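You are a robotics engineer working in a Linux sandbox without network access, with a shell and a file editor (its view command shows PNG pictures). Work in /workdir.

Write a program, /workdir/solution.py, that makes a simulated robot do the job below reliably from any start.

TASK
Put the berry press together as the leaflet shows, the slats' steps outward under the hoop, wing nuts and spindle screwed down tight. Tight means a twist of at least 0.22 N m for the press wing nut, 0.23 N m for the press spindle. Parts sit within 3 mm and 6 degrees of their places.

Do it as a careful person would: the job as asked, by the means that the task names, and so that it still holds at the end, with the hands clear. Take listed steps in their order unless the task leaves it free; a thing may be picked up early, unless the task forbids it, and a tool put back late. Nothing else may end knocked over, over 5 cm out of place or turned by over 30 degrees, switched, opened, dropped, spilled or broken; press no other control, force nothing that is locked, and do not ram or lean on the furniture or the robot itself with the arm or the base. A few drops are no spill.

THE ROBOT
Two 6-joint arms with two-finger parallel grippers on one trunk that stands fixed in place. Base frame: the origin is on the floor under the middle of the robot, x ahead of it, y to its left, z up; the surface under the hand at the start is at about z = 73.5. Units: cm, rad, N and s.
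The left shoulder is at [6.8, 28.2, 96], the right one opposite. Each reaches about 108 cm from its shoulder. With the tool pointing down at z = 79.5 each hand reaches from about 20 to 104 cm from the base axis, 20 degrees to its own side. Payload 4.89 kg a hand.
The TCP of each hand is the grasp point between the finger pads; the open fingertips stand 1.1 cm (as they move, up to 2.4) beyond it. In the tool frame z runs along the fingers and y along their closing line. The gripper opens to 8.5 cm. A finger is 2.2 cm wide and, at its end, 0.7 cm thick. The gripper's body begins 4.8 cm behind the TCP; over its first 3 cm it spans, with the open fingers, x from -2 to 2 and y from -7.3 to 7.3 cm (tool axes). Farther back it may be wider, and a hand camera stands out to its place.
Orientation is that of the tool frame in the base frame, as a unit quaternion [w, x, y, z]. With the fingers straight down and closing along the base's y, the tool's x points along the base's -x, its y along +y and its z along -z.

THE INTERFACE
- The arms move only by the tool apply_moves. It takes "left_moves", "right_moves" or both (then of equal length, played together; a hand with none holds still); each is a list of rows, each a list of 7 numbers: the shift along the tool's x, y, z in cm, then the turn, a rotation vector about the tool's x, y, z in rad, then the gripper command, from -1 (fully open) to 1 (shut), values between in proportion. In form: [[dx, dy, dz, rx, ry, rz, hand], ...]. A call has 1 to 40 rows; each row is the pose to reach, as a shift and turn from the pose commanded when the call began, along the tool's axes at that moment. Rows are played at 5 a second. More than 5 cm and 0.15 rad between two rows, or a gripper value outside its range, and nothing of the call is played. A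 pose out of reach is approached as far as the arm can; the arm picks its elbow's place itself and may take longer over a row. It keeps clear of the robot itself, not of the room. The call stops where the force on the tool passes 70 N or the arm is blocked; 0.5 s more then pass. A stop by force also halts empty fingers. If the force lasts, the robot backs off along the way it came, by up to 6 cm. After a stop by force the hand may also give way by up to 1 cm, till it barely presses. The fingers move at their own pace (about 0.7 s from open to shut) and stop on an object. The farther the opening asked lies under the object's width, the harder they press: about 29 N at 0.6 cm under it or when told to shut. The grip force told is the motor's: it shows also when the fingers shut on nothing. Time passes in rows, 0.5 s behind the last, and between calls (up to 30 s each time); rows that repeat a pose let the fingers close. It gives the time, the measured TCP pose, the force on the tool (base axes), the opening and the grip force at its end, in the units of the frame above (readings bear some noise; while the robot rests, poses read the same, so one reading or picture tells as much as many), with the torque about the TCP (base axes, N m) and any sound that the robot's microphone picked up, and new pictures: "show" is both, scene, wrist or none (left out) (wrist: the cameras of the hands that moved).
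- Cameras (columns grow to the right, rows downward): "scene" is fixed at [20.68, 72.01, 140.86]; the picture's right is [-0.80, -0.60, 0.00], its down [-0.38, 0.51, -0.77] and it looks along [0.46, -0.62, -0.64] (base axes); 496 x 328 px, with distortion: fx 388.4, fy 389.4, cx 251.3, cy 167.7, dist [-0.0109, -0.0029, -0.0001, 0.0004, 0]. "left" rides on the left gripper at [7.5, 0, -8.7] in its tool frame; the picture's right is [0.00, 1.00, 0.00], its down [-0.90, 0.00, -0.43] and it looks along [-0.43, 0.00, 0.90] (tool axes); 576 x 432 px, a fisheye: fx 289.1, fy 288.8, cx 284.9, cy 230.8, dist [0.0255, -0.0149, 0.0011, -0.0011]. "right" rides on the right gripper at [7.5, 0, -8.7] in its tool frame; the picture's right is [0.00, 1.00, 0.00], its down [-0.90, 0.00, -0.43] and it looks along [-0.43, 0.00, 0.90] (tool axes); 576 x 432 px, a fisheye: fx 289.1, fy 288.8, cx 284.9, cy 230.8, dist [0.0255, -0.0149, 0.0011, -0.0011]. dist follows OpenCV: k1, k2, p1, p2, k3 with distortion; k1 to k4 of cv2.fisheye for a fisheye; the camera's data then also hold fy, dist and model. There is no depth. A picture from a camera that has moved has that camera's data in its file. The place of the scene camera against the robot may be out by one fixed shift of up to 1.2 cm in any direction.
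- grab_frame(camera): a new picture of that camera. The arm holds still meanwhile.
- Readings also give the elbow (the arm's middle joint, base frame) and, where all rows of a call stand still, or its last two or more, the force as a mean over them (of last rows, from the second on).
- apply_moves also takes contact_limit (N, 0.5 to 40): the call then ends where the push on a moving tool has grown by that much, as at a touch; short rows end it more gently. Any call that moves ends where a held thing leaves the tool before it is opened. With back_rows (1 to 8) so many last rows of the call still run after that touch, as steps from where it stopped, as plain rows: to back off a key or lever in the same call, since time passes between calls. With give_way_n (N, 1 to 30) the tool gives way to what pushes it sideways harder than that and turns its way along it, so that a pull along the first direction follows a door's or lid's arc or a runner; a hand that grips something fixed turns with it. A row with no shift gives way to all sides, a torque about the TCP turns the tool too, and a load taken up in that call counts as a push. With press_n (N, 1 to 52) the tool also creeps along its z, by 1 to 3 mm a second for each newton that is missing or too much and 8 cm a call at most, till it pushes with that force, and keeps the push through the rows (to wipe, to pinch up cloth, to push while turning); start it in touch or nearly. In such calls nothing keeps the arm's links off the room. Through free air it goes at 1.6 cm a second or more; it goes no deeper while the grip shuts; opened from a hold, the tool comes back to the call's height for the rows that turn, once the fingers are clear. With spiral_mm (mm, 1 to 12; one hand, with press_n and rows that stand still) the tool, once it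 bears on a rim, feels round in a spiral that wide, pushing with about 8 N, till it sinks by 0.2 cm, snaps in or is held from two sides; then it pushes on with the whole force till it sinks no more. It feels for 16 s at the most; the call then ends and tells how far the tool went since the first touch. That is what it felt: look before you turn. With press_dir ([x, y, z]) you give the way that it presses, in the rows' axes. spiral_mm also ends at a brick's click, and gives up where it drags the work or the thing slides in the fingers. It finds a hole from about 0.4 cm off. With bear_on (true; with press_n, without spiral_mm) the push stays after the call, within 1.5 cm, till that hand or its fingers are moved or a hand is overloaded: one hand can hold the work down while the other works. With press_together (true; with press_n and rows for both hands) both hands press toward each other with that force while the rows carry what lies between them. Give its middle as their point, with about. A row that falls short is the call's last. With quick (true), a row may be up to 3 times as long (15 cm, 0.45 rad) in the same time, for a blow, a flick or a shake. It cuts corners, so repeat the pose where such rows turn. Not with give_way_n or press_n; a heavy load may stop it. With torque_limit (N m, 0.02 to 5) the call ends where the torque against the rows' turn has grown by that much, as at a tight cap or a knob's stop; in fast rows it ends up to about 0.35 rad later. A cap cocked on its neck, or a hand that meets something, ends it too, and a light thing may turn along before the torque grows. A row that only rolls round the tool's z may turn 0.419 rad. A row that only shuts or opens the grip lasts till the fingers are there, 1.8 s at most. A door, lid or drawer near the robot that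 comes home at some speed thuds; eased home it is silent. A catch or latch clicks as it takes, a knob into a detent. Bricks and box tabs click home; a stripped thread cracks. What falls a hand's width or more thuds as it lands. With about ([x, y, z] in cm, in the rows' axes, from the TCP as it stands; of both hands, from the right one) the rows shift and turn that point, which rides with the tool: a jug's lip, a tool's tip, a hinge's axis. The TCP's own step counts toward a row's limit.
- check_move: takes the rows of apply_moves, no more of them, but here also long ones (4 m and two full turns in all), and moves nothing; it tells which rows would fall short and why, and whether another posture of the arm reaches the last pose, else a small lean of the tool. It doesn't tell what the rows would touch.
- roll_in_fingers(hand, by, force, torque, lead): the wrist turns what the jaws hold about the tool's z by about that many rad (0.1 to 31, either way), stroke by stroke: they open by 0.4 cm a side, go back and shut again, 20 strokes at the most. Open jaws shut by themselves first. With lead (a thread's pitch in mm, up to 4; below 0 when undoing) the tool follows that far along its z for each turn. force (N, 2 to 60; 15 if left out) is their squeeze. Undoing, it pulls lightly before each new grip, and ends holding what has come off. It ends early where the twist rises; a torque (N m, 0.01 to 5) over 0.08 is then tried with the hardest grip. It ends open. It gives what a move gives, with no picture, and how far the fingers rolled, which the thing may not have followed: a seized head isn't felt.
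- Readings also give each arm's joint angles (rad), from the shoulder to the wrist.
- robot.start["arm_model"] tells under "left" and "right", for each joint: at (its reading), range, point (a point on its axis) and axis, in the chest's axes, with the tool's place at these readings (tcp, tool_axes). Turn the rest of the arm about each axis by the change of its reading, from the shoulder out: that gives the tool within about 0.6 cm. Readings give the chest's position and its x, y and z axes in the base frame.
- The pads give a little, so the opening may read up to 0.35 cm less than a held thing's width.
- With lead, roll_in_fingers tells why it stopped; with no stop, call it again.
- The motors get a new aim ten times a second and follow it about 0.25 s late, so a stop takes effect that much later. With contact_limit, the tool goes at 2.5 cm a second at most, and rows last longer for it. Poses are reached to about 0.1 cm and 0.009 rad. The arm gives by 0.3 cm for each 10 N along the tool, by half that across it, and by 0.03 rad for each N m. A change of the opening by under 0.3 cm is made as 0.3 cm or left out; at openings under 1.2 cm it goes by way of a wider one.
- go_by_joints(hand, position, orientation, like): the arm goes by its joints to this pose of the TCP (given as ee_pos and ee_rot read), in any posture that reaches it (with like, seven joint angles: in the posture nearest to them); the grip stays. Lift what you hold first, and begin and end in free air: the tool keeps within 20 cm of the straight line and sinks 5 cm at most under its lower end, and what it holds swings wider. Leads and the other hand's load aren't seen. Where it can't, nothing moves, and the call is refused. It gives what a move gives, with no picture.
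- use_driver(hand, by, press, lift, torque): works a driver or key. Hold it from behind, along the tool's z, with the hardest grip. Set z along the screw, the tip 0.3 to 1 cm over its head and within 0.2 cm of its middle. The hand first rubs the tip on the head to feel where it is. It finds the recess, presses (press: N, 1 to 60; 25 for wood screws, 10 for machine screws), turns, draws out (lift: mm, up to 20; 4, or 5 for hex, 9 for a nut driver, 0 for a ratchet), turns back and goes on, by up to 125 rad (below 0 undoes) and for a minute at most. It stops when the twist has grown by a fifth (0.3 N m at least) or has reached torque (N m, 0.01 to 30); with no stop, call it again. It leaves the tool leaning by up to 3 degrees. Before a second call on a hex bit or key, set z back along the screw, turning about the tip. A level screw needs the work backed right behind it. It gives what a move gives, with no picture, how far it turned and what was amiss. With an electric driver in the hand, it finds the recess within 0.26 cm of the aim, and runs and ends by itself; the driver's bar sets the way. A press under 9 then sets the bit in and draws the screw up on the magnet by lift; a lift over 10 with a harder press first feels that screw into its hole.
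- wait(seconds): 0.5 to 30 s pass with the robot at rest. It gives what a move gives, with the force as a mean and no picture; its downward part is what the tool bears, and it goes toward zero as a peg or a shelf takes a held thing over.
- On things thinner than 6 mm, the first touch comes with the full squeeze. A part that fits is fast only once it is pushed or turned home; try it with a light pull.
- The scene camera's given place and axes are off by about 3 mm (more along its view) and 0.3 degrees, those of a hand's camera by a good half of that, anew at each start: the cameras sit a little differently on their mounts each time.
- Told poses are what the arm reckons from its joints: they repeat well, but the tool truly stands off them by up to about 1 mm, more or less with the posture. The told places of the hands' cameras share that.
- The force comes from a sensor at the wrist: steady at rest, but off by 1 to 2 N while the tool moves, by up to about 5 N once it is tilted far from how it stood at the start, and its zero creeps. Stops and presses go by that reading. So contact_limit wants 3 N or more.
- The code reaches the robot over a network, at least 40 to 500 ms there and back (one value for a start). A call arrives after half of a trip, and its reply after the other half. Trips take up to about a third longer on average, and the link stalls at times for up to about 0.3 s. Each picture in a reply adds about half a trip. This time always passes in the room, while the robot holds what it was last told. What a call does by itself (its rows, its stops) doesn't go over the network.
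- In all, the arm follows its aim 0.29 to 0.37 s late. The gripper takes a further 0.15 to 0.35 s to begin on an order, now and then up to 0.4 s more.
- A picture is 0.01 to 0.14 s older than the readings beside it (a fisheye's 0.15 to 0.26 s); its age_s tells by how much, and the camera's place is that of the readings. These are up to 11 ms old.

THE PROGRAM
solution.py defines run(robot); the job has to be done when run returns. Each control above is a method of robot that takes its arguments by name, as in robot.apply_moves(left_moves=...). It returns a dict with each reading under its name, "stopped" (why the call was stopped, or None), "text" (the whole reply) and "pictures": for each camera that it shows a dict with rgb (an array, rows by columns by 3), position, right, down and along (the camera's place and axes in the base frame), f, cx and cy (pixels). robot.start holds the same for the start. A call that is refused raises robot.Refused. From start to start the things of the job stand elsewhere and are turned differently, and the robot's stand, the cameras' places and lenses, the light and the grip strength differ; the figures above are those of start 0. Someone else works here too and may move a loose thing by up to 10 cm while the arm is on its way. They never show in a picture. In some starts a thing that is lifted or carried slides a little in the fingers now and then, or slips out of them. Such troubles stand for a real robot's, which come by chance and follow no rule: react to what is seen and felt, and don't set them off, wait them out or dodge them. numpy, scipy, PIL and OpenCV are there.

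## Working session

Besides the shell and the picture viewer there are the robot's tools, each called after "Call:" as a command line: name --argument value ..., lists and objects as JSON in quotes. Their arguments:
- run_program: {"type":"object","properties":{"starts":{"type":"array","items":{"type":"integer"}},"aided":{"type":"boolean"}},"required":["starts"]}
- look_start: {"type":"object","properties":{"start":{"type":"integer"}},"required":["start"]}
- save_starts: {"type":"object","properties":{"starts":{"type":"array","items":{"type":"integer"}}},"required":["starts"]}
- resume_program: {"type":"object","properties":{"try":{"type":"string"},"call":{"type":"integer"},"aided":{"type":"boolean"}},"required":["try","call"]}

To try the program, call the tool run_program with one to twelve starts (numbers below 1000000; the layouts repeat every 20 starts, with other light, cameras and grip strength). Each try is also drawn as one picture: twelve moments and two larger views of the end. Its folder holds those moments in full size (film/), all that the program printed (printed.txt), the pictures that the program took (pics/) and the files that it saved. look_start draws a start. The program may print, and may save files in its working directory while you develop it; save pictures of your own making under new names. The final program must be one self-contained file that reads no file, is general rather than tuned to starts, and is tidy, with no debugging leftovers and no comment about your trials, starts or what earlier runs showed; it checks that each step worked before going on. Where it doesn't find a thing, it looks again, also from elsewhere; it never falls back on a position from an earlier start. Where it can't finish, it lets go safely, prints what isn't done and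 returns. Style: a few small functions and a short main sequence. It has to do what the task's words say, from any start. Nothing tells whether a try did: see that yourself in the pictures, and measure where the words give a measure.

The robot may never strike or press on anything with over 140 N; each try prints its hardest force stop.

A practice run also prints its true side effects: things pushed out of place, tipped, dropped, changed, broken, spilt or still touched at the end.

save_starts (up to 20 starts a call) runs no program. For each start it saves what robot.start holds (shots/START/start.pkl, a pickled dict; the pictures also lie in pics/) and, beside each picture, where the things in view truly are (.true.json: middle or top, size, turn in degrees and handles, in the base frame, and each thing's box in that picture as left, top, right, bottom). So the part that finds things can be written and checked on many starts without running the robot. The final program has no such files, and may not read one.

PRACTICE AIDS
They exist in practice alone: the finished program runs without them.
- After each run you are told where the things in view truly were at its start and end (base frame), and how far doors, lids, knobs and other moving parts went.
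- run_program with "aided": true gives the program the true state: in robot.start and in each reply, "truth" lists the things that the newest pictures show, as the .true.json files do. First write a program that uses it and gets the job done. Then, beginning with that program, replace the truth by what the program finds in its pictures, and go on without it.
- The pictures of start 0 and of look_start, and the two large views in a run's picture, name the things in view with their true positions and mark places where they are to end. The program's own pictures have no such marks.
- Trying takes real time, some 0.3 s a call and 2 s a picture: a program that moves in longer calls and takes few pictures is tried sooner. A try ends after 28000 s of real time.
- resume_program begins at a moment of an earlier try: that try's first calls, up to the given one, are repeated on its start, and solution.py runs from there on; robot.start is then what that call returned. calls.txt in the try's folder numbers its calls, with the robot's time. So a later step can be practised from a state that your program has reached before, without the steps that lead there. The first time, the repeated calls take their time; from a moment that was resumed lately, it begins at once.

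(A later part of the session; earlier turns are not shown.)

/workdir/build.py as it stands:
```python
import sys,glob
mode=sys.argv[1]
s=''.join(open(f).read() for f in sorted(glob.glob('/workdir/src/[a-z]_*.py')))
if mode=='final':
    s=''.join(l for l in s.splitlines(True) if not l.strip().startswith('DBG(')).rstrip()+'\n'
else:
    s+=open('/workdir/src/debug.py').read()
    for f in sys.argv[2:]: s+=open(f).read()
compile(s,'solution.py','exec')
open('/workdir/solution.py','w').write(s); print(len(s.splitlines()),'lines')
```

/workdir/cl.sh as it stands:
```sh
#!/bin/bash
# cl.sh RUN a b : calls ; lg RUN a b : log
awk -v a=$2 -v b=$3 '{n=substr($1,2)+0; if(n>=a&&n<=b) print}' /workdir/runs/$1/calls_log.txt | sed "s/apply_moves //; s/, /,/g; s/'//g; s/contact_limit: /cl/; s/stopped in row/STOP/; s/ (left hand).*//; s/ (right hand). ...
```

Call:
resume_program --try "055_start69" --call 726 --aided true

```text
start 69: the program ran to its end; ended at 2708 s after 224 calls; force stops 0; side effects: none; picture: runs/057_start69/film.png
truly, at the start (base frame, cm): berry press base middle [56.7, -7.8, 82.5], turned -91.0 degrees; basket slat middle [58.2, 31.7, 78.6], turned 179.0 degrees; basket slat middle [58.1, 24.9, 78.6], turned 179.0 degrees; basket slat middle [58.1, 18.1, 78.6], turned 179.0 degrees; basket slat middle [58.0, 11.3, 78.6], turned 179.0 degrees; basket slat middle [65.7, 31.7, 78.6], turned 179.0 degrees; basket slat middle [65.6, 24.9, 78.6], turned 179.0 degrees; basket slat middle [65.6, 18.1, 78.6], turned 179.0 degrees; basket slat middle [65.5, 11.3, 78.6], turned 179.0 degrees; basket hoop middle [47.4, 27.0, 75.7], turned -149.0 degrees; pressing plunger middle [63.4, -28.3, 77.5], turned 171.0 degrees; press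 pillar middle [64.5, -39.8, 79.4], turned -91.0 degrees; press pillar middle [64.4, -46.8, 79.4], turned -91.0 degrees; press beam middle [43.6, -49.1, 76.0], turned 97.0 degrees; press wing nut middle [53.1, -35.5, 75.4], turned 15.0 degrees; press wing nut middle [54.3, -40.3, 75.4], turned -162.0 degrees
truly, at the end (base frame, cm): berry press base middle [56.8, -7.7, 82.5], turned -91.0 degrees; basket slat middle [57.9, -3.2, 81.3], turned 89.0 degrees; basket slat middle [62.5, -7.8, 81.2], turned -1.0 degrees; basket slat middle [54.5, -11.0, 81.2], turned -135.0 degrees; basket slat middle [53.2, -7.7, 81.2], turned 179.0 degrees; basket slat middle [57.8, -12.4, 81.2], turned -90.0 degrees; basket slat middle [61.1, -11.1, 81.2], turned -47.0 degrees; basket slat middle [61.2, -4.5, 81.2], turned 45.0 degrees; basket slat middle [54.7, -4.4, 81.2], turned 135.0 degrees; basket hoop middle [57.9, -7.9, 84.6], turned 91.0 degrees; pressing plunger middle [58.0, -7.8, 81.5], turned -159.0 degrees; press pillar middle [57.6, -16.5, 82.0], turned -101.0 degrees; press pillar middle [58.0, 1.1, 82.0], turned -81.0 degrees; press beam middle [57.9, -7.8, 88.4], turned -91.0 degrees; press wing nut middle [57.7, -16.6, 90.0], turned 153.0 degrees; press wing nut middle [58.0, 1.0, 90.0], turned -10.0 degrees
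The wing nut is tight at 0.36 N m.
The spindle is tight at 0.37 N m.
The press is put together.
```

```bash
cd /workdir; ls runs | tail -4; grep -v "TEXT\| twist \| base \|survey" runs/057_start69/log.txt | cut -c1-150; diff -r src /tmp/src_055 | grep -c '^[<>]'
```

```text
055_start70
055_start71
055_start72
057_start69
c732 v2 placed 8 hoop [-0.07 -0.09 -0.08] 0.77 0.57 0.91
c748 v8 PLAN wing nut 9.04 False right [0.6 0. 2.51]r[0. 22.9 180.] 1.80
c752 v10 sight wing nut right [56.16 -24.05 74.25]r[-108.6 -0. -0.] [0.05 0.05 0.]d[0. 0. -0.4] 0.75
c755 v10 gripped [0.04 -0.01 0.05]d[0.1 -0. 0.2] 1.81 [-0.7 0.9 1.6]
c757 v11 held wing nut [-0.05 -0.01 -0.03]d[0.7 -0.1 -0.] 0.71 1.81
c757 v11 set down wing nut -1.45 [41.39 2.32 74.25]r[-135.2 0. 0.]
c759 v11 lowered [0.03 0.04 0.01]d[0.2 -0.1 0.1] [-0.3 1. 1.1] [-0.17 -0.03 -0.04]
c761 v11 PLAN wing nut 0.63 True right [0. 0. 2.78]r[0. 0. 180.] 1.80
c765 v13 sight wing nut right [41.36 2.26 74.25]r[-135.1 0. 0.] [-0.03 -0.06 -0.]d[0. -0. -0.] 0.74
c768 v13 gripped [0.05 -0.01 -0.05]d[0.1 0.1 -0.1] 1.81 [-0.8 -0.5 1.]
c770 v14 held wing nut [-0.05 -0.01 0.04]d[0.4 -0.1 -0.3] 0.71 1.81
c772 v15 held wing nut [0.04 0.03 0.]d[-0.2 0.1 0.3] 0.62 1.81
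c772 v15 miss [-0.03 0.03 -0.86]d[0.3 0. 0.5] lag [-0.04 0.01 0.02]d[-0.1 0.1 -0.2]
c774 v16 held wing nut [0.01 -0.01 0.01]d[-0. -0. -0.] 0.60 1.81
c774 v16 miss [0.03 -0.02 -0.02]d[0.3 -0.1 -0.] lag [-0.01 0.03 0.03]d[-0.3 0.1 0.]
c776 v16 lowered [0. 0.01 1.48]d[-0.3 0.1 0.] [-0.7 -0.1 0.6] [0.01 -0.09 0.04]
c778 v16 lowered [0.01 -0.1 1.5]d[0.4 -0.2 0.] [-1.2 -0.2 0.8] [-0.03 -0.16 0.02]
c780 v16 lowered [-0.02 0.02 1.07]d[-0.3 0.1 0.] [-0.9 0.3 0.6] [-0.04 -0.17 0.02]
c781 v16 lowered [-0. -0.04 0.77]d[-0.4 0.1 0.] [-0.2 -0.1 1.3] [-0.04 -0.09 0.01]
c782 v16 stroke 0.66 0.66 [0. -4. 2.] [-0.17 -0.17 0.06] 1.81
c788 v16 stroke 0.60 0.45 [1.8 -5.2 -0.3] [-0.14 -0.16 0.04] 1.81
c793 v16 stroke 0.54 0.62 [-1.5 2.5 0.6] [0. -0.1 0.04] 1.81
c798 v16 stroke 0.48 0.56 [-0.7 3.1 0.5] [-0.04 -0.09 0.06] 1.81
c803 v16 stroke 0.41 0.49 [-0.4 0.8 0.2] [-0.13 -0.16 0.05] 1.81
c808 v16 stroke 0.35 0.44 [0.4 -0.1 0.3] [-0.01 -0.15 0.06] 1.81
c813 v16 stroke 0.29 0.33 [-0.7 0.3 -0.3] [-0.11 -0.15 0.05] 1.81
c818 v16 stroke 0.23 0.29 [-0.2 0.4 -0.3] [-0.08 -0.1 0.06] 1.81
c823 v16 stroke 0.16 0.22 [0.7 -0.3 -0.4] [-0.03 -0.08 0.07] 1.81
c828 v16 stroke 0.10 0.18 [0. -0.2 -0.2] [-0.07 -0.16 0.06] 1.81
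c833 v16 stroke 0.10 0.11 [0.5 -0.4 0.1] [-0.04 -0.1 0.06] 1.81
c855 v17 placed 14 wing nut [-0.03 -0.01 0.01] 0.01 0.71 0.96
c855 v17 PLAN spindle 16.30 False right [0.39 1.51 5.82]r[-104.3 -51.6 -180.] 2.50
c862 v20 sight spindle right [59.09 -57.12 75.13]r[-161.7 -2.8 89.9] [-0.16 -0.02 0.15]d[-0.4 0.6 -0.2] 0.66
c865 v20 gripped [0. -0.01 0.05]d[0.2 0.1 0.6] 2.60 [-1.6 1.7 -0.8]
c867 v21 held spindle [-0.01 -0. -0.07]d[-0.1 -0.6 -0.] 0.70 2.60
c867 v21 set down spindle 3.21 [57.82 -7.77 86.75]r[-135.4 0. -0.]
c870 v22 held spindle [-0.02 0.01 0.01]d[0. -0.1 -0.] 0.64 2.60
c870 v22 miss [0.64 0.01 -1.77]d[0.2 0. -0.9] lag [0. 0. 0.]d[-0.1 0. 0.7]
c872 v23 held spindle [0.01 -0.01 0.01]d[-0. -0. -0.] 0.64 2.60
c872 v23 miss [0.02 0.02 0.01]d[0.2 0. -0.8] lag [0.03 -0.01 -0.01]d[-0.2 -0. 0.9]
c874 v23 lowered [0.04 0.02 1.4]d[-0.2 -0. 0.8] [-1.1 0.9 0.8] [-0.32 -0.28 0.02]
c875 v23 lowered [0.01 -0.03 0.31]d[-0.2 -0. 0.8] [-1.3 0.7 1.6] [-0.42 -0.29 0.07]
c876 v23 lowered [0.01 0.03 0.23]d[0.3 0.2 -0.2] [-0.7 1.4 2.1] [-0.34 -0.2 0.07]
c878 v23 PLAN spindle -0.09 True right [0. 0. 8.84]r[0. 0. 180.] 1.60
c884 v26 sight spindle right [57.84 -7.83 86.91]r[-136.4 -0.5 -0.3] [0.02 -0.06 0.16]d[-0.2 0.6 -0.7] 0.61
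c887 v26 gripped [0.02 0.01 0.01]d[-0.1 0.1 0.] 1.60 [-0.6 0. 1.4]
c887 v26 straighten [0.05 0.08 -2.12]d[0.2 -0.6 0.]
c889 v26 lowered [0. -0.07 2.14]d[-0.2 -0.1 -0.] [-0.2 0.1 1.2] [-0.08 -0.12 0.03]
c890 v26 stroke 1.98 1.98 [2.1 -2.3 1.] [-0.25 -0.15 0.1] 1.60
c895 v26 stroke 1.68 1.62 [-1.3 -6.7 3.1] [-0.27 -0.15 0.09] 1.60
c901 v26 stroke 1.38 1.30 [1.8 -4.7 2.8] [-0.25 -0.17 0.08] 1.60
c906 v26 stroke 1.08 1.03 [1.4 -3.2 2.9] [-0.07 -0.1 0.09] 1.60
c912 v26 stroke 0.78 0.68 [0.2 0.2 0.1] [-0.15 -0.06 0.09] 1.60
c917 v26 stroke 0.48 0.63 [-0.4 0.1 3.3] [-0.1 -0.08 0.09] 1.60
c922 v26 stroke 0.18 0.29 [-0.3 -0.2 3.3] [-0.09 -0.11 0.07] 1.60
c927 v26 stroke 0.10 -0.03 [-0.4 0.6 0.2] [-0.1 -0.14 0.07] 1.60
c942 v27 placed 15 spindle [0.05 -0.08 0.03] 0.06 0.61 1.00
c948 v30 placed 8 hoop [-0.01 -0.09 -0.07] 0.35 0.55 0.89
c950 v30 END real 1001.95 cpu 70.83
13
```

```bash
cd /workdir && ./cl.sh 057_start69 780 794 | cut -c1-135; ./cl.sh 057_start69 886 917 | cut -c1-135
```

```text
c780 t2339.3 right n10 {cl4} p[57.71,-16.47,92.6] q-2.7 f[-0.9,0.3,0.6] m[-0.04,-0.17,0.02] o1.81 g33.9 
c781 t2341.1 right n10 {cl4} p[57.73,-16.52,92.3] q-2.7 f[-0.2,-0.1,1.3] m[-0.04,-0.09,0.01] o1.81 g34.0 STOP 6
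c782 t2347.9 right n30 {press_n: 4,torque_limit: 0.15} p[57.73,-16.58,92.19] q1.566 f[-0.9,-3.7,2.6] m[-0.17,-0.17,0.06] o1.81 g33.5 
c783 t2350.2 right n3 {} p[57.73,-16.58,92.19] q1.566 f[-0.6,0.1,0.4] m[0.0,-0.12,0.02] o5.28 g0.1 
c784 t2351.2 right n1 {} p[57.69,-16.5,92.1] q1.566 f[-0.6,0.3,0.6] m[-0.03,-0.11,0.02] o5.28 g0.2 
c785 t2353.6 right n8 {} p[57.68,-16.48,92.02] q-1.574 f[-0.9,-0.4,0.8] m[0.04,-0.15,0.02] o5.28 g0.1 
c786 t2354.9 right n3 {} p[57.67,-16.48,92.01] q-1.573 f[-0.6,-0.3,0.9] m[0.02,-0.11,0.02] o5.28 g0.1 
c787 t2357.1 right n3 {} p[57.69,-16.47,92.02] q-1.573 f[0.6,0.0,0.8] m[0.03,-0.11,0.02] o1.81 g34.1 
c788 t2359.5 right n8 {torque_limit: 0.12} p[57.73,-16.61,91.98] q1.569 f[1.2,-5.5,0.6] m[-0.14,-0.16,0.04] o1.81 g34.0 
c789 t2361.8 right n3 {} p[57.73,-16.61,91.98] q1.574 f[-0.6,0.3,0.5] m[-0.03,-0.1,0.01] o5.28 g0.0 
c790 t2362.8 right n1 {} p[57.74,-16.63,92.18] q1.571 f[-0.6,0.3,1.1] m[-0.04,-0.12,0.03] o5.28 g0.0 
c791 t2365.2 right n8 {} p[57.79,-16.62,92.2] q-1.567 f[-0.6,-0.1,0.4] m[0.01,-0.1,0.01] o5.28 g0.1 
c792 t2367.1 right n3 {} p[57.76,-16.62,92.2] q-1.569 f[-2.0,-0.2,0.4] m[-0.04,-0.09,0.02] o1.81 g33.8 
c793 t2369.6 right n8 {torque_limit: 0.12} p[57.73,-16.52,92.15] q1.571 f[-2.1,2.4,1.0] m[0.0,-0.1,0.04] o1.81 g34.3 
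c794 t2371.5 right n3 {} p[57.76,-16.6,92.14] q1.573 f[-0.7,0.0,0.5] m[0.0,-0.12,0.01] o5.28 g0.0 
c886 t2565.6 right n6 {cl6} p[57.95,-7.79,95.75] q-0.396 f[-0.5,0.2,1.2] m[-0.02,-0.11,0.04] o3.4 g0.1 
c887 t2567.5 right n3 {} p[57.95,-7.79,95.76] q-0.396 f[-0.6,0.0,1.4] m[0.0,-0.11,0.05] o1.6 g34.0 
c888 t2568.7 right n2 {} p[57.87,-7.78,95.79] q-0.394 f[-0.4,-2.6,1.7] m[-0.14,-0.06,0.04] o1.6 g33.3 
c889 t2569.8 right n13 {cl4} p[57.88,-7.78,95.77] q-0.394 f[-0.2,0.1,1.2] m[-0.08,-0.12,0.03] o1.6 g33.8 STOP 3
c890 t2573.3 right n14 {press_n: 4,torque_limit: 0.15} p[57.89,-7.83,95.61] q1.564 f[1.7,-4.9,2.7] m[-0.25,-0.15,0.1] o1.6 g34.1 
c891 t2576.3 right n3 {} p[57.89,-7.83,95.61] q1.564 f[-0.7,0.7,0.9] m[-0.1,-0.12,0.04] o8.12 g0.0 
c892 t2577.3 right n1 {} p[57.94,-7.69,95.54] q1.566 f[-0.9,0.4,1.1] m[-0.07,-0.14,0.04] o8.12 g0.1 
c893 t2579.7 right n8 {} p[57.93,-7.7,95.53] q-1.574 f[-0.4,0.9,1.0] m[-0.12,-0.08,0.05] o8.12 g0.1 
c894 t2582.0 right n3 {} p[57.86,-7.74,95.51] q-1.576 f[-3.0,-0.3,1.3] m[-0.14,-0.02,0.05] o1.6 g33.6 
c895 t2584.8 right n8 {torque_limit: 0.12} p[57.95,-7.94,95.25] q1.567 f[-1.7,-5.8,4.1] m[-0.27,-0.15,0.09] o1.6 g33.9 
c896 t2587.3 right n3 {} p[57.95,-7.94,95.25] q1.569 f[-0.2,0.2,1.3] m[-0.02,-0.05,0.04] o8.08 g0.0 
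c897 t2588.3 right n1 {} p[57.86,-7.76,95.16] q1.573 f[-0.3,0.8,0.6] m[-0.12,-0.06,0.03] o8.08 g0.1 
c898 t2590.7 right n8 {} p[57.87,-7.75,95.17] q-1.578 f[-1.0,0.5,0.7] m[-0.08,-0.16,0.04] o8.08 g0.1 
c899 t2592.1 right n3 {} p[57.88,-7.75,95.18] q-1.576 f[-0.8,0.3,0.7] m[-0.05,-0.14,0.04] o8.08 g0.1 
c900 t2594.4 right n3 {} p[57.88,-7.76,95.18] q-1.576 f[-1.2,-0.1,0.3] m[-0.02,-0.12,0.04] o1.6 g33.6 
c901 t2596.8 right n8 {torque_limit: 0.12} p[57.92,-7.91,94.93] q1.573 f[1.0,-4.4,3.5] m[-0.25,-0.17,0.08] o1.6 g33.9 
c902 t2599.6 right n3 {} p[57.91,-7.91,94.93] q1.578 f[-0.7,0.9,0.9] m[-0.13,-0.12,0.04] o8.08 g0.0 
c903 t2600.5 right n1 {} p[57.86,-7.83,94.93] q1.571 f[-0.7,0.7,0.7] m[-0.1,-0.12,0.04] o8.08 g0.1 
c904 t2602.9 right n8 {} p[57.94,-7.79,94.92] q-1.576 f[-0.9,0.8,0.8] m[-0.11,-0.13,0.04] o8.08 g0.1 
c905 t2605.1 right n3 {} p[57.9,-7.8,94.93] q-1.578 f[-2.5,0.2,0.4] m[-0.14,-0.05,0.04] o1.6 g33.3 
c906 t2608.7 right n8 {torque_limit: 0.12} p[57.9,-7.87,94.66] q1.569 f[0.5,-2.4,3.7] m[-0.07,-0.1,0.09] o1.6 g33.9 
c907 t2611.4 right n3 {} p[57.89,-7.88,94.65] q1.571 f[-0.4,0.5,0.9] m[-0.07,-0.06,0.04] o8.08 g0.0 
c908 t2612.4 right n1 {} p[57.9,-7.86,94.54] q1.571 f[-0.4,0.7,1.1] m[-0.09,-0.08,0.04] o8.08 g0.1 
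c909 t2614.8 right n8 {} p[57.9,-7.86,94.54] q-1.573 f[-0.7,0.9,0.5] m[-0.13,-0.12,0.05] o8.08 g0.1 
c910 t2616.1 right n3 {} p[57.91,-7.86,94.54] q-1.573 f[-0.5,1.1,1.0] m[-0.16,-0.09,0.05] o8.08 g0.0 
c911 t2618.5 right n3 {} p[57.92,-7.86,94.54] q-1.573 f[0.1,1.2,0.9] m[-0.14,-0.1,0.05] o1.6 g33.5 
c912 t2620.9 right n8 {torque_limit: 0.12} p[57.87,-7.8,94.31] q1.569 f[-0.3,1.3,1.1] m[-0.15,-0.06,0.09] o1.6 g34.0 
c913 t2623.1 right n3 {} p[57.87,-7.8,94.31] q1.571 f[-0.2,0.7,1.5] m[-0.1,-0.05,0.04] o8.04 g0.0 
c914 t2624.0 right n1 {} p[57.89,-7.81,94.49] q1.573 f[-0.5,0.9,1.1] m[-0.12,-0.08,0.04] o8.04 g0.1 
c915 t2626.4 right n8 {} p[57.89,-7.81,94.5] q-1.574 f[-0.2,0.5,0.7] m[-0.06,-0.06,0.03] o8.04 g0.0 
c916 t2628.5 right n3 {} p[57.89,-7.81,94.52] q-1.574 f[-0.2,0.9,1.4] m[-0.06,-0.12,0.05] o1.6 g33.3 
c917 t2633.7 right n22 {torque_limit: 0.12} p[57.93,-7.85,94.26] q1.573 f[-0.6,0.6,4.0] m[-0.1,-0.08,0.09] o1.6 g33.7 
```

```bash
cd /workdir && cp -r src /tmp/src_057 && python3 build.py dev
```

```text
1555 lines
```

Call:
run_program --starts '[73,74,75,76,77,78,79,80,81,82,83,84]' --aided true

```text
start 73: the program ran to its end; ended at 1831 s after 678 calls; force stops 0; side effects: none; picture: runs/058_start73/film.png
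truly, at the start (base frame, cm): berry press base middle [66.4, -8.5, 82.5], turned -90.0 degrees; basket slat middle [67.5, 31.0, 78.6], turned 180.0 degrees; basket slat middle [67.5, 24.2, 78.6], turned 180.0 degrees; basket slat middle [67.5, 17.4, 78.6], turned 180.0 degrees; basket slat middle [67.5, 10.6, 78.6], turned 180.0 degrees; basket slat middle [75.0, 31.0, 78.6], turned 180.0 degrees; basket slat middle [75.0, 24.2, 78.6], turned 180.0 degrees; basket slat middle [75.0, 17.4, 78.6], turned 180.0 degrees; basket slat middle [75.0, 10.6, 78.6], turned 180.0 degrees; basket hoop middle [55.0, 14.4, 75.6], turned -52.0 degrees; pressing plunger middle [48.1, -14.3, 77.5], turned -33.0 degrees; press pillar middle [74.5, -40.5, 79.4], turned -90.0 degrees; press pillar middle [74.5, -47.5, 79.4], turned -90.0 degrees; press beam middle [54.3, -48.1, 76.2], turned -90.0 degrees; press wing nut middle [63.9, -26.8, 75.4], turned -136.0 degrees; press wing nut middle [64.4, -38.9, 75.4], turned -24.0 degrees
truly, at the end (base frame, cm): berry press base middle [66.4, -8.6, 82.5], turned -90.0 degrees; basket slat middle [67.5, -3.9, 81.2], turned 90.0 degrees; basket slat middle [72.2, -8.5, 81.2], turned 1.0 degrees; basket slat middle [64.3, -11.9, 81.2], turned -134.0 degrees; basket slat middle [62.9, -8.6, 81.2], turned 180.0 degrees; basket slat middle [67.5, -13.2, 81.2], turned -91.0 degrees; basket slat middle [70.8, -11.9, 81.2], turned -45.0 degrees; basket slat middle [70.8, -5.3, 81.2], turned 47.0 degrees; basket slat middle [64.2, -5.4, 81.2], turned 135.0 degrees; basket hoop middle [67.6, -8.6, 84.6], turned -90.0 degrees; pressing plunger middle [67.5, -8.6, 81.5], turned -34.0 degrees; press pillar middle [67.5, -17.3, 82.0], turned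 -67.0 degrees; press pillar middle [67.5, 0.2, 82.0], turned -30.0 degrees; press beam middle [67.5, -8.6, 88.4], turned 90.0 degrees; press wing nut middle [67.5, -17.4, 90.0], turned -28.0 degrees; press wing nut middle [67.5, 0.2, 90.0], turned 166.0 degrees
Trouble: the slat is not where it was
The wing nut is tight at 0.36 N m.
The wing nut is tight at 0.39 N m.
The spindle is tight at 0.37 N m.
The press is put together.

start 74: the program ran to its end; ended at 1470 s after 596 calls; force stops 0; side effects: none; picture: runs/058_start74/film.png
truly, at the start (base frame, cm): berry press base middle [76.4, 11.5, 82.5], turned -90.0 degrees; basket slat middle [77.5, 51.0, 78.6], turned 180.0 degrees; basket slat middle [77.5, 44.2, 78.6], turned 180.0 degrees; basket slat middle [77.5, 37.4, 78.6], turned 180.0 degrees; basket slat middle [77.5, 30.6, 78.6], turned 180.0 degrees; basket slat middle [85.0, 51.0, 78.6], turned 180.0 degrees; basket slat middle [85.0, 44.2, 78.6], turned 180.0 degrees; basket slat middle [85.0, 37.4, 78.6], turned 180.0 degrees; basket slat middle [85.0, 30.6, 78.6], turned 180.0 degrees; basket hoop middle [65.0, 40.5, 75.9], turned 0.0 degrees; pressing plunger middle [82.5, -7.1, 77.5], turned 134.0 degrees; press pillar middle [84.5, -20.5, 79.4], turned -90.0 degrees; press pillar middle [84.5, -27.5, 79.4], turned -90.0 degrees; press beam middle [61.4, -12.9, 76.6], turned 100.0 degrees; press wing nut middle [69.5, -18.9, 75.4], turned 25.0 degrees; press wing nut middle [77.5, -19.9, 75.4], turned -112.0 degrees
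truly, at the end (base frame, cm): berry press base middle [76.4, 11.4, 82.5], turned -90.0 degrees; basket slat middle [77.6, 16.1, 81.2], turned 90.0 degrees; basket slat middle [82.1, 11.4, 81.2], turned 0.0 degrees; basket slat middle [74.2, 8.1, 81.2], turned -135.0 degrees; basket slat middle [72.9, 11.5, 81.2], turned 180.0 degrees; basket slat middle [77.5, 6.8, 81.3], turned -90.0 degrees; basket slat middle [80.8, 8.1, 81.2], turned -45.0 degrees; basket slat middle [80.8, 14.7, 81.2], turned 45.0 degrees; basket slat middle [74.3, 14.7, 81.2], turned 135.0 degrees; basket hoop middle [77.5, 11.5, 84.6], turned -90.0 degrees; pressing plunger middle [77.5, 11.3, 81.5], turned 155.0 degrees; press pillar middle [77.6, 20.2, 82.0], turned -157.0 degrees; press pillar middle [77.5, 2.6, 82.0], turned -24.0 degrees; press beam middle [77.5, 11.4, 88.4], turned 90.0 degrees; press wing nut middle [77.5, 20.2, 90.0], turned 134.0 degrees; press wing nut middle [77.5, 2.6, 90.0], turned -17.0 degrees
The wing nut is tight at 0.43 N m.
The wing nut is tight at 0.41 N m.
The spindle is tight at 0.37 N m.
The press is put together.

start 75: the program ran to its end; ended at 1847 s after 719 calls; force stops 0; side effects: none; picture: runs/058_start75/film.png
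truly, at the start (base frame, cm): berry press base middle [57.6, 4.4, 82.5], turned -90.0 degrees; basket slat middle [58.8, 43.9, 78.6], turned 180.0 degrees; basket slat middle [58.8, 37.1, 78.6], turned 180.0 degrees; basket slat middle [58.8, 30.3, 78.6], turned 180.0 degrees; basket slat middle [58.7, 23.5, 78.6], turned 180.0 degrees; basket slat middle [66.3, 43.9, 78.6], turned 180.0 degrees; basket slat middle [66.3, 37.1, 78.6], turned 180.0 degrees; basket slat middle [66.3, 30.3, 78.6], turned 180.0 degrees; basket slat middle [66.2, 23.5, 78.6], turned 180.0 degrees; basket hoop middle [48.4, 33.1, 75.9], turned 165.0 degrees; pressing plunger middle [65.6, -15.3, 77.5], turned -173.0 degrees; press pillar middle [65.5, -27.6, 79.4], turned -90.0 degrees; press pillar middle [65.5, -34.6, 79.4], turned -90.0 degrees; press beam middle [42.5, -24.5, 76.6], turned -90.0 degrees; press wing nut middle [48.7, -22.3, 75.4], turned 75.0 degrees; press wing nut middle [60.1, -28.3, 75.4], turned 118.0 degrees
truly, at the end (base frame, cm): berry press base middle [57.7, 4.4, 82.5], turned -90.0 degrees; basket slat middle [58.8, 9.0, 81.2], turned 89.0 degrees; basket slat middle [63.4, 4.4, 81.2], turned -1.0 degrees; basket slat middle [55.5, 1.2, 81.2], turned -135.0 degrees; basket slat middle [54.1, 4.4, 81.2], turned -179.0 degrees; basket slat middle [58.8, -0.2, 81.2], turned -90.0 degrees; basket slat middle [62.0, 1.1, 81.2], turned -45.0 degrees; basket slat middle [62.1, 7.7, 81.2], turned 44.0 degrees; basket slat middle [55.5, 7.8, 81.2], turned 134.0 degrees; basket hoop middle [58.7, 4.3, 84.6], turned 89.0 degrees; pressing plunger middle [58.6, 4.4, 81.5], turned -161.0 degrees; press pillar middle [58.8, -4.4, 82.0], turned -54.0 degrees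; press pillar middle [58.8, 13.3, 82.0], turned -41.0 degrees; press beam middle [58.7, 4.5, 88.4], turned -90.0 degrees; press wing nut middle [58.7, -4.4, 90.0], turned -73.0 degrees; press wing nut middle [58.8, 13.2, 90.0], turned 1.0 degrees
Trouble: the hoop does not sit in its place
Trouble: the plunger is not where it was
The wing nut is tight at 0.35 N m.
The wing nut is tight at 0.39 N m.
The spindle is tight at 0.35 N m.
The press is put together.

start 76: the program ran to its end; ended at 1820 s after 662 calls; force stops 0; side effects: none; picture: runs/058_start76/film.png
truly, at the start (base frame, cm): berry press base middle [61.4, 6.5, 82.5], turned -90.0 degrees; basket slat middle [62.5, 46.0, 78.6], turned 180.0 degrees; basket slat middle [62.5, 39.2, 78.6], turned 180.0 degrees; basket slat middle [62.5, 32.4, 78.6], turned 180.0 degrees; basket slat middle [62.5, 25.6, 78.6], turned 180.0 degrees; basket slat middle [70.0, 46.0, 78.6], turned 180.0 degrees; basket slat middle [70.0, 39.2, 78.6], turned 180.0 degrees; basket slat middle [70.0, 32.4, 78.6], turned 180.0 degrees; basket slat middle [70.0, 25.6, 78.6], turned 180.0 degrees; basket hoop middle [50.1, 36.6, 75.9], turned 134.0 degrees; pressing plunger middle [70.5, -13.5, 77.5], turned 137.0 degrees; press pillar middle [69.5, -25.5, 79.4], turned -90.0 degrees; press pillar middle [69.5, -32.5, 79.4], turned -90.0 degrees; press beam middle [46.5, -22.5, 76.6], turned -90.0 degrees; press wing nut middle [57.9, -9.7, 75.4], turned 109.0 degrees; press wing nut middle [55.4, -25.6, 75.4], turned 28.0 degrees
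truly, at the end (base frame, cm): berry press base middle [61.3, 6.6, 82.5], turned -90.0 degrees; basket slat middle [62.4, 11.2, 81.3], turned 91.0 degrees; basket slat middle [67.1, 6.6, 81.2], turned -1.0 degrees; basket slat middle [59.1, 3.3, 81.3], turned -135.0 degrees; basket slat middle [57.7, 6.6, 81.2], turned -180.0 degrees; basket slat middle [62.3, 2.0, 81.3], turned -90.0 degrees; basket slat middle [65.7, 3.3, 81.3], turned -45.0 degrees; basket slat middle [65.7, 9.9, 81.2], turned 45.0 degrees; basket slat middle [59.1, 9.8, 81.2], turned 133.0 degrees; basket hoop middle [62.4, 6.5, 84.6], turned 90.0 degrees; pressing plunger middle [62.3, 6.6, 81.5], turned 149.0 degrees; press pillar middle [62.3, -2.2, 82.0], turned -96.0 degrees; press pillar middle [62.4, 15.4, 82.0], turned -36.0 degrees; press beam middle [62.5, 6.6, 88.4], turned -90.0 degrees; press wing nut middle [62.4, -2.2, 90.0], turned -122.0 degrees; press wing nut middle [62.5, 15.4, 90.0], turned 180.0 degrees
Trouble: the plunger is not where it was
The wing nut is tight at 0.36 N m.
The wing nut is tight at 0.42 N m.
The spindle is tight at 0.37 N m.
The press is put together.

start 77: the program ran to its end; ended at 1640 s after 621 calls; force stops 0; side effects: none; picture: runs/058_start77/film.png
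truly, at the start (base frame, cm): berry press base middle [61.4, -3.5, 82.5], turned -90.0 degrees; basket slat middle [62.5, 36.0, 78.6], turned 180.0 degrees; basket slat middle [62.5, 29.2, 78.6], turned 180.0 degrees; basket slat middle [62.5, 22.4, 78.6], turned 180.0 degrees; basket slat middle [62.5, 15.6, 78.6], turned 180.0 degrees; basket slat middle [70.0, 36.0, 78.6], turned 180.0 degrees; basket slat middle [70.0, 29.2, 78.6], turned 180.0 degrees; basket slat middle [70.0, 22.4, 78.6], turned 180.0 degrees; basket slat middle [70.0, 15.6, 78.6], turned 180.0 degrees; basket hoop middle [50.5, 28.2, 75.9], turned 27.0 degrees; pressing plunger middle [68.0, -26.0, 77.5], turned -90.0 degrees; press pillar middle [69.5, -35.5, 79.4], turned -90.0 degrees; press pillar middle [69.5, -42.5, 79.4], turned -90.0 degrees; press beam middle [46.5, -32.5, 76.6], turned -90.0 degrees; press wing nut middle [51.8, -19.6, 75.4], turned 172.0 degrees; press wing nut middle [53.3, -24.4, 75.4], turned -108.0 degrees
truly, at the end (base frame, cm): berry press base middle [61.4, -3.5, 82.5], turned -90.0 degrees; basket slat middle [62.4, 1.1, 81.3], turned 91.0 degrees; basket slat middle [67.1, -3.5, 81.2], turned 0.0 degrees; basket slat middle [59.2, -6.8, 81.2], turned -136.0 degrees; basket slat middle [57.8, -3.5, 81.2], turned 179.0 degrees; basket slat middle [62.5, -8.2, 81.2], turned -89.0 degrees; basket slat middle [65.7, -6.8, 81.2], turned -45.0 degrees; basket slat middle [65.7, -0.2, 81.2], turned 45.0 degrees; basket slat middle [59.2, -0.3, 81.2], turned 136.0 degrees; basket hoop middle [62.5, -3.6, 84.7], turned 92.0 degrees; pressing plunger middle [62.4, -3.5, 81.5], turned -65.0 degrees; press pillar middle [62.4, -12.3, 82.0], turned -23.0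 degrees; press pillar middle [62.5, 5.3, 82.0], turned -34.0 degrees; press beam middle [62.4, -3.4, 88.4], turned -90.0 degrees; press wing nut middle [62.5, -12.3, 90.0], turned -23.0 degrees; press wing nut middle [62.5, 5.3, 90.0], turned 122.0 degrees
The wing nut is tight at 0.35 N m.
The wing nut is tight at 0.37 N m.
The spindle is tight at 0.39 N m.
The press is put together.

start 78: the program ran to its end; ended at 1664 s after 651 calls; force stops 0; side effects: none; picture: runs/058_start78/film.png
truly, at the start (base frame, cm): berry press base middle [72.0, 6.4, 82.5], turned -90.0 degrees; basket slat middle [73.2, 45.9, 78.6], turned 180.0 degrees; basket slat middle [73.2, 39.1, 78.6], turned 180.0 degrees; basket slat middle [73.2, 32.3, 78.6], turned 180.0 degrees; basket slat middle [73.2, 25.5, 78.6], turned 180.0 degrees; basket slat middle [80.7, 45.9, 78.6], turned 180.0 degrees; basket slat middle [80.7, 39.1, 78.6], turned 180.0 degrees; basket slat middle [80.7, 32.3, 78.6], turned 180.0 degrees; basket slat middle [80.7, 25.5, 78.6], turned 180.0 degrees; basket hoop middle [61.6, 37.9, 75.9], turned -119.0 degrees; pressing plunger middle [77.5, -11.9, 77.5], turned -77.0 degrees; press pillar middle [80.1, -25.6, 79.4], turned -90.0 degrees; press pillar middle [80.1, -32.6, 79.4], turned -90.0 degrees; press beam middle [57.1, -22.6, 76.6], turned -90.0 degrees; press wing nut middle [64.4, -10.9, 75.4], turned 34.0 degrees; press wing nut middle [74.6, -27.3, 75.4], turned 57.0 degrees
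truly, at the end (base frame, cm): berry press base middle [72.1, 6.4, 82.5], turned -90.0 degrees; basket slat middle [73.2, 11.0, 81.2], turned 88.0 degrees; basket slat middle [77.8, 6.3, 81.2], turned -1.0 degrees; basket slat middle [69.8, 3.2, 81.2], turned -135.0 degrees; basket slat middle [68.5, 6.4, 81.2], turned 179.0 degrees; basket slat middle [73.1, 1.8, 81.3], turned -91.0 degrees; basket slat middle [76.4, 3.1, 81.2], turned -46.0 degrees; basket slat middle [76.5, 9.7, 81.2], turned 45.0 degrees; basket slat middle [69.9, 9.7, 81.2], turned 134.0 degrees; basket hoop middle [73.2, 6.5, 84.6], turned -91.0 degrees; pressing plunger middle [73.1, 6.5, 81.5], turned -70.0 degrees; press pillar middle [73.1, -2.5, 82.0], turned -26.0 degrees; press pillar middle [73.3, 15.2, 82.0], turned -53.0 degrees; press beam middle [73.2, 6.4, 88.4], turned -91.0 degrees; press wing nut middle [73.2, 15.2, 90.0], turned 129.0 degrees; press wing nut middle [73.1, -2.4, 90.0], turned 162.0 degrees
The wing nut is tight at 0.39 N m.
Trouble: the wing nut slipped out of the fingers
The wing nut is tight at 0.38 N m.
The spindle is tight at 0.38 N m.
The press is put together.

start 79: the program ran to its end; ended at 1669 s after 602 calls; force stops 0; side effects: none; picture: runs/058_start79/film.png
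truly, at the start (base frame, cm): berry press base middle [71.2, -9.8, 82.5], turned -92.0 degrees; basket slat middle [73.6, 29.7, 78.6], turned 178.0 degrees; basket slat middle [73.4, 22.9, 78.6], turned 178.0 degrees; basket slat middle [73.2, 16.1, 78.6], turned 178.0 degrees; basket slat middle [72.9, 9.3, 78.6], turned 178.0 degrees; basket slat middle [81.1, 29.4, 78.6], turned 178.0 degrees; basket slat middle [80.9, 22.6, 78.6], turned 178.0 degrees; basket slat middle [80.7, 15.9, 78.6], turned 178.0 degrees; basket slat middle [80.4, 9.1, 78.6], turned 178.0 degrees; basket hoop middle [61.0, 12.3, 75.6], turned 111.0 degrees; pressing plunger middle [53.4, -16.7, 77.5], turned -145.0 degrees; press pillar middle [78.2, -42.0, 79.4], turned -92.0 degrees; press pillar middle [78.0, -49.0, 79.4], turned -92.0 degrees; press beam middle [56.6, -42.1, 76.6], turned -84.0 degrees; press wing nut middle [74.4, -27.0, 75.4], turned 86.0 degrees; press wing nut middle [69.0, -36.8, 75.4], turned -130.0 degrees
truly, at the end (base frame, cm): berry press base middle [71.3, -9.7, 82.5], turned -92.0 degrees; basket slat middle [77.0, -9.9, 81.2], turned -1.0 degrees; basket slat middle [69.0, -12.9, 81.3], turned -136.0 degrees; basket slat middle [75.5, -13.2, 81.2], turned -47.0 degrees; basket slat middle [72.2, -14.4, 81.2], turned -91.0 degrees; basket slat middle [72.5, -5.1, 81.2], turned 89.0 degrees; basket slat middle [75.8, -6.6, 81.2], turned 44.0 degrees; basket slat middle [69.2, -6.4, 81.2], turned 133.0 degrees; basket slat middle [67.7, -9.6, 81.2], turned 178.0 degrees; basket hoop middle [72.4, -9.8, 84.6], turned 90.0 degrees; pressing plunger middle [72.4, -9.6, 81.5], turned -145.0 degrees; press pillar middle [72.0, -18.6, 82.0], turned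 -90.0 degrees; press pillar middle [72.7, -1.0, 82.0], turned -83.0 degrees; press beam middle [72.4, -9.8, 88.4], turned 88.0 degrees; press wing nut middle [72.1, -18.6, 90.0], turned 151.0 degrees; press wing nut middle [72.7, -1.0, 90.0], turned -14.0 degrees
The wing nut is tight at 0.36 N m.
The wing nut is tight at 0.37 N m.
The spindle is tight at 0.35 N m.
The press is put together.

start 80: the program ran to its end; ended at 1874 s after 741 calls; force stops 0; side effects: none; picture: runs/058_start80/film.png
truly, at the start (base frame, cm): berry press base middle [66.4, 6.5, 82.5], turned -90.0 degrees; basket slat middle [67.5, 46.0, 78.6], turned 180.0 degrees; basket slat middle [67.5, 39.2, 78.6], turned 180.0 degrees; basket slat middle [67.5, 32.4, 78.6], turned 180.0 degrees; basket slat middle [67.5, 25.6, 78.6], turned 180.0 degrees; basket slat middle [75.0, 46.0, 78.6], turned 180.0 degrees; basket slat middle [75.0, 39.2, 78.6], turned 180.0 degrees; basket slat middle [75.0, 32.4, 78.6], turned 180.0 degrees; basket slat middle [75.0, 25.6, 78.6], turned 180.0 degrees; basket hoop middle [56.7, 39.2, 75.5], turned 78.0 degrees; pressing plunger middle [73.0, -16.0, 77.5], turned -90.0 degrees; press pillar middle [74.5, -25.5, 79.4], turned -90.0 degrees; press pillar middle [74.5, -32.5, 79.4], turned -90.0 degrees; press beam middle [51.5, -22.5, 76.6], turned -90.0 degrees; press wing nut middle [60.9, -26.4, 75.4], turned 33.0 degrees; press wing nut middle [57.4, -20.7, 75.4], turned -151.0 degrees
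truly, at the end (base frame, cm): berry press base middle [66.5, 6.4, 82.5], turned -90.0 degrees; basket slat middle [67.5, 11.0, 81.3], turned 91.0 degrees; basket slat middle [72.2, 6.4, 81.2], turned -1.0 degrees; basket slat middle [64.3, 3.2, 81.2], turned -135.0 degrees; basket slat middle [63.0, 6.5, 81.2], turned -179.0 degrees; basket slat middle [67.6, 1.8, 81.2], turned -89.0 degrees; basket slat middle [70.9, 3.1, 81.2], turned -44.0 degrees; basket slat middle [70.8, 9.7, 81.2], turned 46.0 degrees; basket slat middle [64.3, 9.7, 81.2], turned 135.0 degrees; basket hoop middle [67.6, 6.3, 84.6], turned 91.0 degrees; pressing plunger middle [67.6, 6.3, 81.5], turned -80.0 degrees; press pillar middle [67.6, -2.4, 82.0], turned -31.0 degrees; press pillar middle [67.6, 15.2, 82.0], turned -7.0 degrees; press beam middle [67.6, 6.5, 88.4], turned -90.0 degrees; press wing nut middle [67.6, -2.4, 90.0], turned 161.0 degrees; press wing nut middle [67.6, 15.2, 90.0], turned 12.0 degrees
Trouble: the pillar slipped out of the fingers
Trouble: the wing nut is not where it was
Trouble: the wing nut slipped out of the fingers
The wing nut is tight at 0.38 N m.
The wing nut is tight at 0.38 N m.
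The spindle is tight at 0.36 N m.
The press is put together.

start 81: the program ran to its end; ended at 1435 s after 581 calls; force stops 0; side effects: none; picture: runs/058_start81/film.png
truly, at the start (base frame, cm): berry press base middle [66.4, 6.5, 82.5], turned -90.0 degrees; basket slat middle [67.5, 46.0, 78.6], turned 180.0 degrees; basket slat middle [67.5, 39.2, 78.6], turned 180.0 degrees; basket slat middle [67.5, 32.4, 78.6], turned 180.0 degrees; basket slat middle [67.5, 25.6, 78.6], turned 180.0 degrees; basket slat middle [75.0, 46.0, 78.6], turned 180.0 degrees; basket slat middle [75.0, 39.2, 78.6], turned 180.0 degrees; basket slat middle [75.0, 32.4, 78.6], turned 180.0 degrees; basket slat middle [75.0, 25.6, 78.6], turned 180.0 degrees; basket hoop middle [58.6, 35.7, 75.6], turned -14.0 degrees; pressing plunger middle [75.5, -11.5, 77.5], turned -16.0 degrees; press pillar middle [74.5, -25.5, 79.4], turned -90.0 degrees; press pillar middle [74.5, -32.5, 79.4], turned -90.0 degrees; press beam middle [49.1, -19.9, 76.5], turned 72.0 degrees; press wing nut middle [66.4, -12.8, 75.4], turned 32.0 degrees; press wing nut middle [56.8, -17.5, 75.4], turned 95.0 degrees
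truly, at the end (base frame, cm): berry press base middle [66.3, 6.5, 82.5], turned -90.0 degrees; basket slat middle [67.5, 11.1, 81.2], turned 90.0 degrees; basket slat middle [72.1, 6.4, 81.2], turned -1.0 degrees; basket slat middle [64.2, 3.1, 81.2], turned -135.0 degrees; basket slat middle [62.8, 6.5, 81.2], turned 180.0 degrees; basket slat middle [67.5, 1.9, 81.2], turned -90.0 degrees; basket slat middle [70.7, 3.1, 81.2], turned -46.0 degrees; basket slat middle [70.7, 9.7, 81.2], turned 45.0 degrees; basket slat middle [64.1, 9.7, 81.2], turned 135.0 degrees; basket hoop middle [67.5, 6.6, 84.6], turned -90.0 degrees; pressing plunger middle [67.4, 6.5, 81.5], turned -15.0 degrees; press pillar middle [67.4, -2.4, 82.0], turned -25.0 degrees; press pillar middle [67.5, 15.3, 82.0], turned -53.0 degrees; press beam middle [67.5, 6.4, 88.4], turned 90.0 degrees; press wing nut middle [67.4, -2.4, 90.0], turned 164.0 degrees; press wing nut middle [67.5, 15.2, 90.0], turned -49.0 degrees
The wing nut is tight at 0.37 N m.
The wing nut is tight at 0.35 N m.
The spindle is tight at 0.36 N m.
The press is put together.

start 82: the program ran to its end; ended at 1474 s after 607 calls; force stops 0; side effects: none; picture: runs/058_start82/film.png
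truly, at the start (base frame, cm): berry press base middle [61.9, 5.7, 82.5], turned -91.0 degrees; basket slat middle [63.4, 45.2, 78.6], turned 179.0 degrees; basket slat middle [63.4, 38.4, 78.6], turned 179.0 degrees; basket slat middle [63.3, 31.6, 78.6], turned 179.0 degrees; basket slat middle [63.2, 24.8, 78.6], turned 179.0 degrees; basket slat middle [70.9, 45.1, 78.6], turned 179.0 degrees; basket slat middle [70.9, 38.3, 78.6], turned 179.0 degrees; basket slat middle [70.8, 31.5, 78.6], turned 179.0 degrees; basket slat middle [70.7, 24.7, 78.6], turned 179.0 degrees; basket hoop middle [50.8, 34.8, 75.9], turned -1.0 degrees; pressing plunger middle [69.7, -14.7, 77.5], turned -71.0 degrees; press pillar middle [69.7, -26.4, 79.4], turned -91.0 degrees; press pillar middle [69.6, -33.4, 79.4], turned -91.0 degrees; press beam middle [47.0, -30.5, 76.4], turned -92.0 degrees; press wing nut middle [51.7, -22.8, 75.4], turned -84.0 degrees; press wing nut middle [53.6, -11.3, 75.4], turned -108.0 degrees
truly, at the end (base frame, cm): berry press base middle [61.9, 5.7, 82.5], turned -91.0 degrees; basket slat middle [63.0, 10.4, 81.2], turned 90.0 degrees; basket slat middle [67.7, 5.5, 81.2], turned 0.0 degrees; basket slat middle [59.7, 2.4, 81.2], turned -135.0 degrees; basket slat middle [58.4, 5.6, 81.3], turned 180.0 degrees; basket slat middle [63.0, 1.1, 81.3], turned -91.0 degrees; basket slat middle [66.3, 2.4, 81.2], turned -45.0 degrees; basket slat middle [66.3, 8.9, 81.2], turned 46.0 degrees; basket slat middle [59.8, 8.9, 81.2], turned 135.0 degrees; basket hoop middle [63.0, 5.7, 84.6], turned -90.0 degrees; pressing plunger middle [62.9, 5.6, 81.5], turned -38.0 degrees; press pillar middle [62.9, -3.1, 82.0], turned -10.0 degrees;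 press pillar middle [63.0, 14.5, 82.0], turned -33.0 degrees; press beam middle [62.9, 5.7, 88.4], turned -91.0 degrees; press wing nut middle [63.1, 14.4, 90.0], turned 129.0 degrees; press wing nut middle [62.9, -3.2, 90.0], turned -16.0 degrees
The wing nut is tight at 0.36 N m.
The wing nut is tight at 0.41 N m.
The spindle is tight at 0.36 N m.
The press is put together.

start 83: the program ran to its end; ended at 1591 s after 627 calls; force stops 0; side effects: none; picture: runs/058_start83/film.png
truly, at the start (base frame, cm): berry press base middle [71.4, 6.5, 82.5], turned -90.0 degrees; basket slat middle [72.5, 46.0, 78.6], turned 180.0 degrees; basket slat middle [72.5, 39.2, 78.6], turned 180.0 degrees; basket slat middle [72.5, 32.4, 78.6], turned 180.0 degrees; basket slat middle [72.5, 25.6, 78.6], turned 180.0 degrees; basket slat middle [80.0, 46.0, 78.6], turned 180.0 degrees; basket slat middle [80.0, 39.2, 78.6], turned 180.0 degrees; basket slat middle [80.0, 32.4, 78.6], turned 180.0 degrees; basket slat middle [80.0, 25.6, 78.6], turned 180.0 degrees; basket hoop middle [61.0, 40.1, 75.7], turned 97.0 degrees; pressing plunger middle [78.0, -16.0, 77.5], turned -90.0 degrees; press pillar middle [79.5, -25.5, 79.4], turned -90.0 degrees; press pillar middle [79.5, -32.5, 79.4], turned -90.0 degrees; press beam middle [56.4, -31.2, 76.3], turned 80.0 degrees; press wing nut middle [62.1, -10.9, 75.4], turned -139.0 degrees; press wing nut middle [63.8, -20.1, 75.4], turned -143.0 degrees
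truly, at the end (base frame, cm): berry press base middle [71.3, 6.5, 82.5], turned -90.0 degrees; basket slat middle [72.5, 11.2, 81.2], turned 89.0 degrees; basket slat middle [77.0, 6.6, 81.2], turned 0.0 degrees; basket slat middle [69.1, 3.2, 81.2], turned -136.0 degrees; basket slat middle [67.8, 6.6, 81.2], turned -179.0 degrees; basket slat middle [72.5, 1.9, 81.2], turned -90.0 degrees; basket slat middle [75.7, 3.2, 81.2], turned -45.0 degrees; basket slat middle [75.7, 9.8, 81.2], turned 44.0 degrees; basket slat middle [69.1, 9.8, 81.2], turned 135.0 degrees; basket hoop middle [72.4, 6.5, 84.6], turned 90.0 degrees; pressing plunger middle [72.3, 6.4, 81.5], turned -56.0 degrees; press pillar middle [72.3, -2.3, 82.0], turned -27.0 degrees; press pillar middle [72.5, 15.3, 82.0], turned -40.0 degrees; press beam middle [72.4, 6.4, 88.4], turned 89.0 degrees; press wing nut middle [72.4, -2.3, 90.0], turned -16.0 degrees; press wing nut middle [72.4, 15.3, 90.0], turned -49.0 degrees
The wing nut is tight at 0.36 N m.
The wing nut is tight at 0.36 N m.
The spindle is tight at 0.37 N m.
The press is put together.

start 84: the program ran to its end; ended at 1606 s after 638 calls; force stops 0; side effects: none; picture: runs/058_start84/film.png
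truly, at the start (base frame, cm): berry press base middle [61.4, -8.5, 82.5], turned -90.0 degrees; basket slat middle [62.5, 31.0, 78.6], turned 180.0 degrees; basket slat middle [62.5, 24.2, 78.6], turned 180.0 degrees; basket slat middle [62.5, 17.4, 78.6], turned 180.0 degrees; basket slat middle [62.5, 10.6, 78.6], turned 180.0 degrees; basket slat middle [70.0, 31.0, 78.6], turned 180.0 degrees; basket slat middle [70.0, 24.2, 78.6], turned 180.0 degrees; basket slat middle [70.0, 17.4, 78.6], turned 180.0 degrees; basket slat middle [70.0, 10.6, 78.6], turned 180.0 degrees; basket hoop middle [50.0, 20.5, 75.9], turned 0.0 degrees; pressing plunger middle [68.0, -31.0, 77.5], turned -90.0 degrees; press pillar middle [69.5, -40.5, 79.4], turned -90.0 degrees; press pillar middle [69.5, -47.5, 79.4], turned -90.0 degrees; press beam middle [44.0, -32.6, 76.5], turned 100.0 degrees; press wing nut middle [51.6, -42.8, 75.4], turned -103.0 degrees; press wing nut middle [51.9, -30.4, 75.4], turned -8.0 degrees
truly, at the end (base frame, cm): berry press base middle [61.3, -8.5, 82.5], turned -90.0 degrees; basket slat middle [62.4, -3.9, 81.2], turned 91.0 degrees; basket slat middle [67.1, -8.6, 81.2], turned -1.0 degrees; basket slat middle [59.1, -11.8, 81.2], turned -134.0 degrees; basket slat middle [57.8, -8.5, 81.2], turned 180.0 degrees; basket slat middle [62.4, -13.1, 81.2], turned -91.0 degrees; basket slat middle [65.7, -11.8, 81.2], turned -46.0 degrees; basket slat middle [65.7, -5.2, 81.2], turned 46.0 degrees; basket slat middle [59.1, -5.3, 81.2], turned 135.0 degrees; basket hoop middle [62.4, -8.4, 84.6], turned -90.0 degrees; pressing plunger middle [62.3, -8.5, 81.5], turned -55.0 degrees; press pillar middle [62.3, -17.3, 82.0], turned -25.0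 degrees; press pillar middle [62.5, 0.3, 82.0], turned -9.0 degrees; press beam middle [62.4, -8.4, 88.4], turned 89.0 degrees; press wing nut middle [62.5, 0.3, 90.0], turned 170.0 degrees; press wing nut middle [62.3, -17.3, 90.0], turned 151.0 degrees
Trouble: the hoop slipped out of the fingers
The wing nut is tight at 0.36 N m.
The wing nut is tight at 0.43 N m.
The spindle is tight at 0.37 N m.
The press is put together.
```

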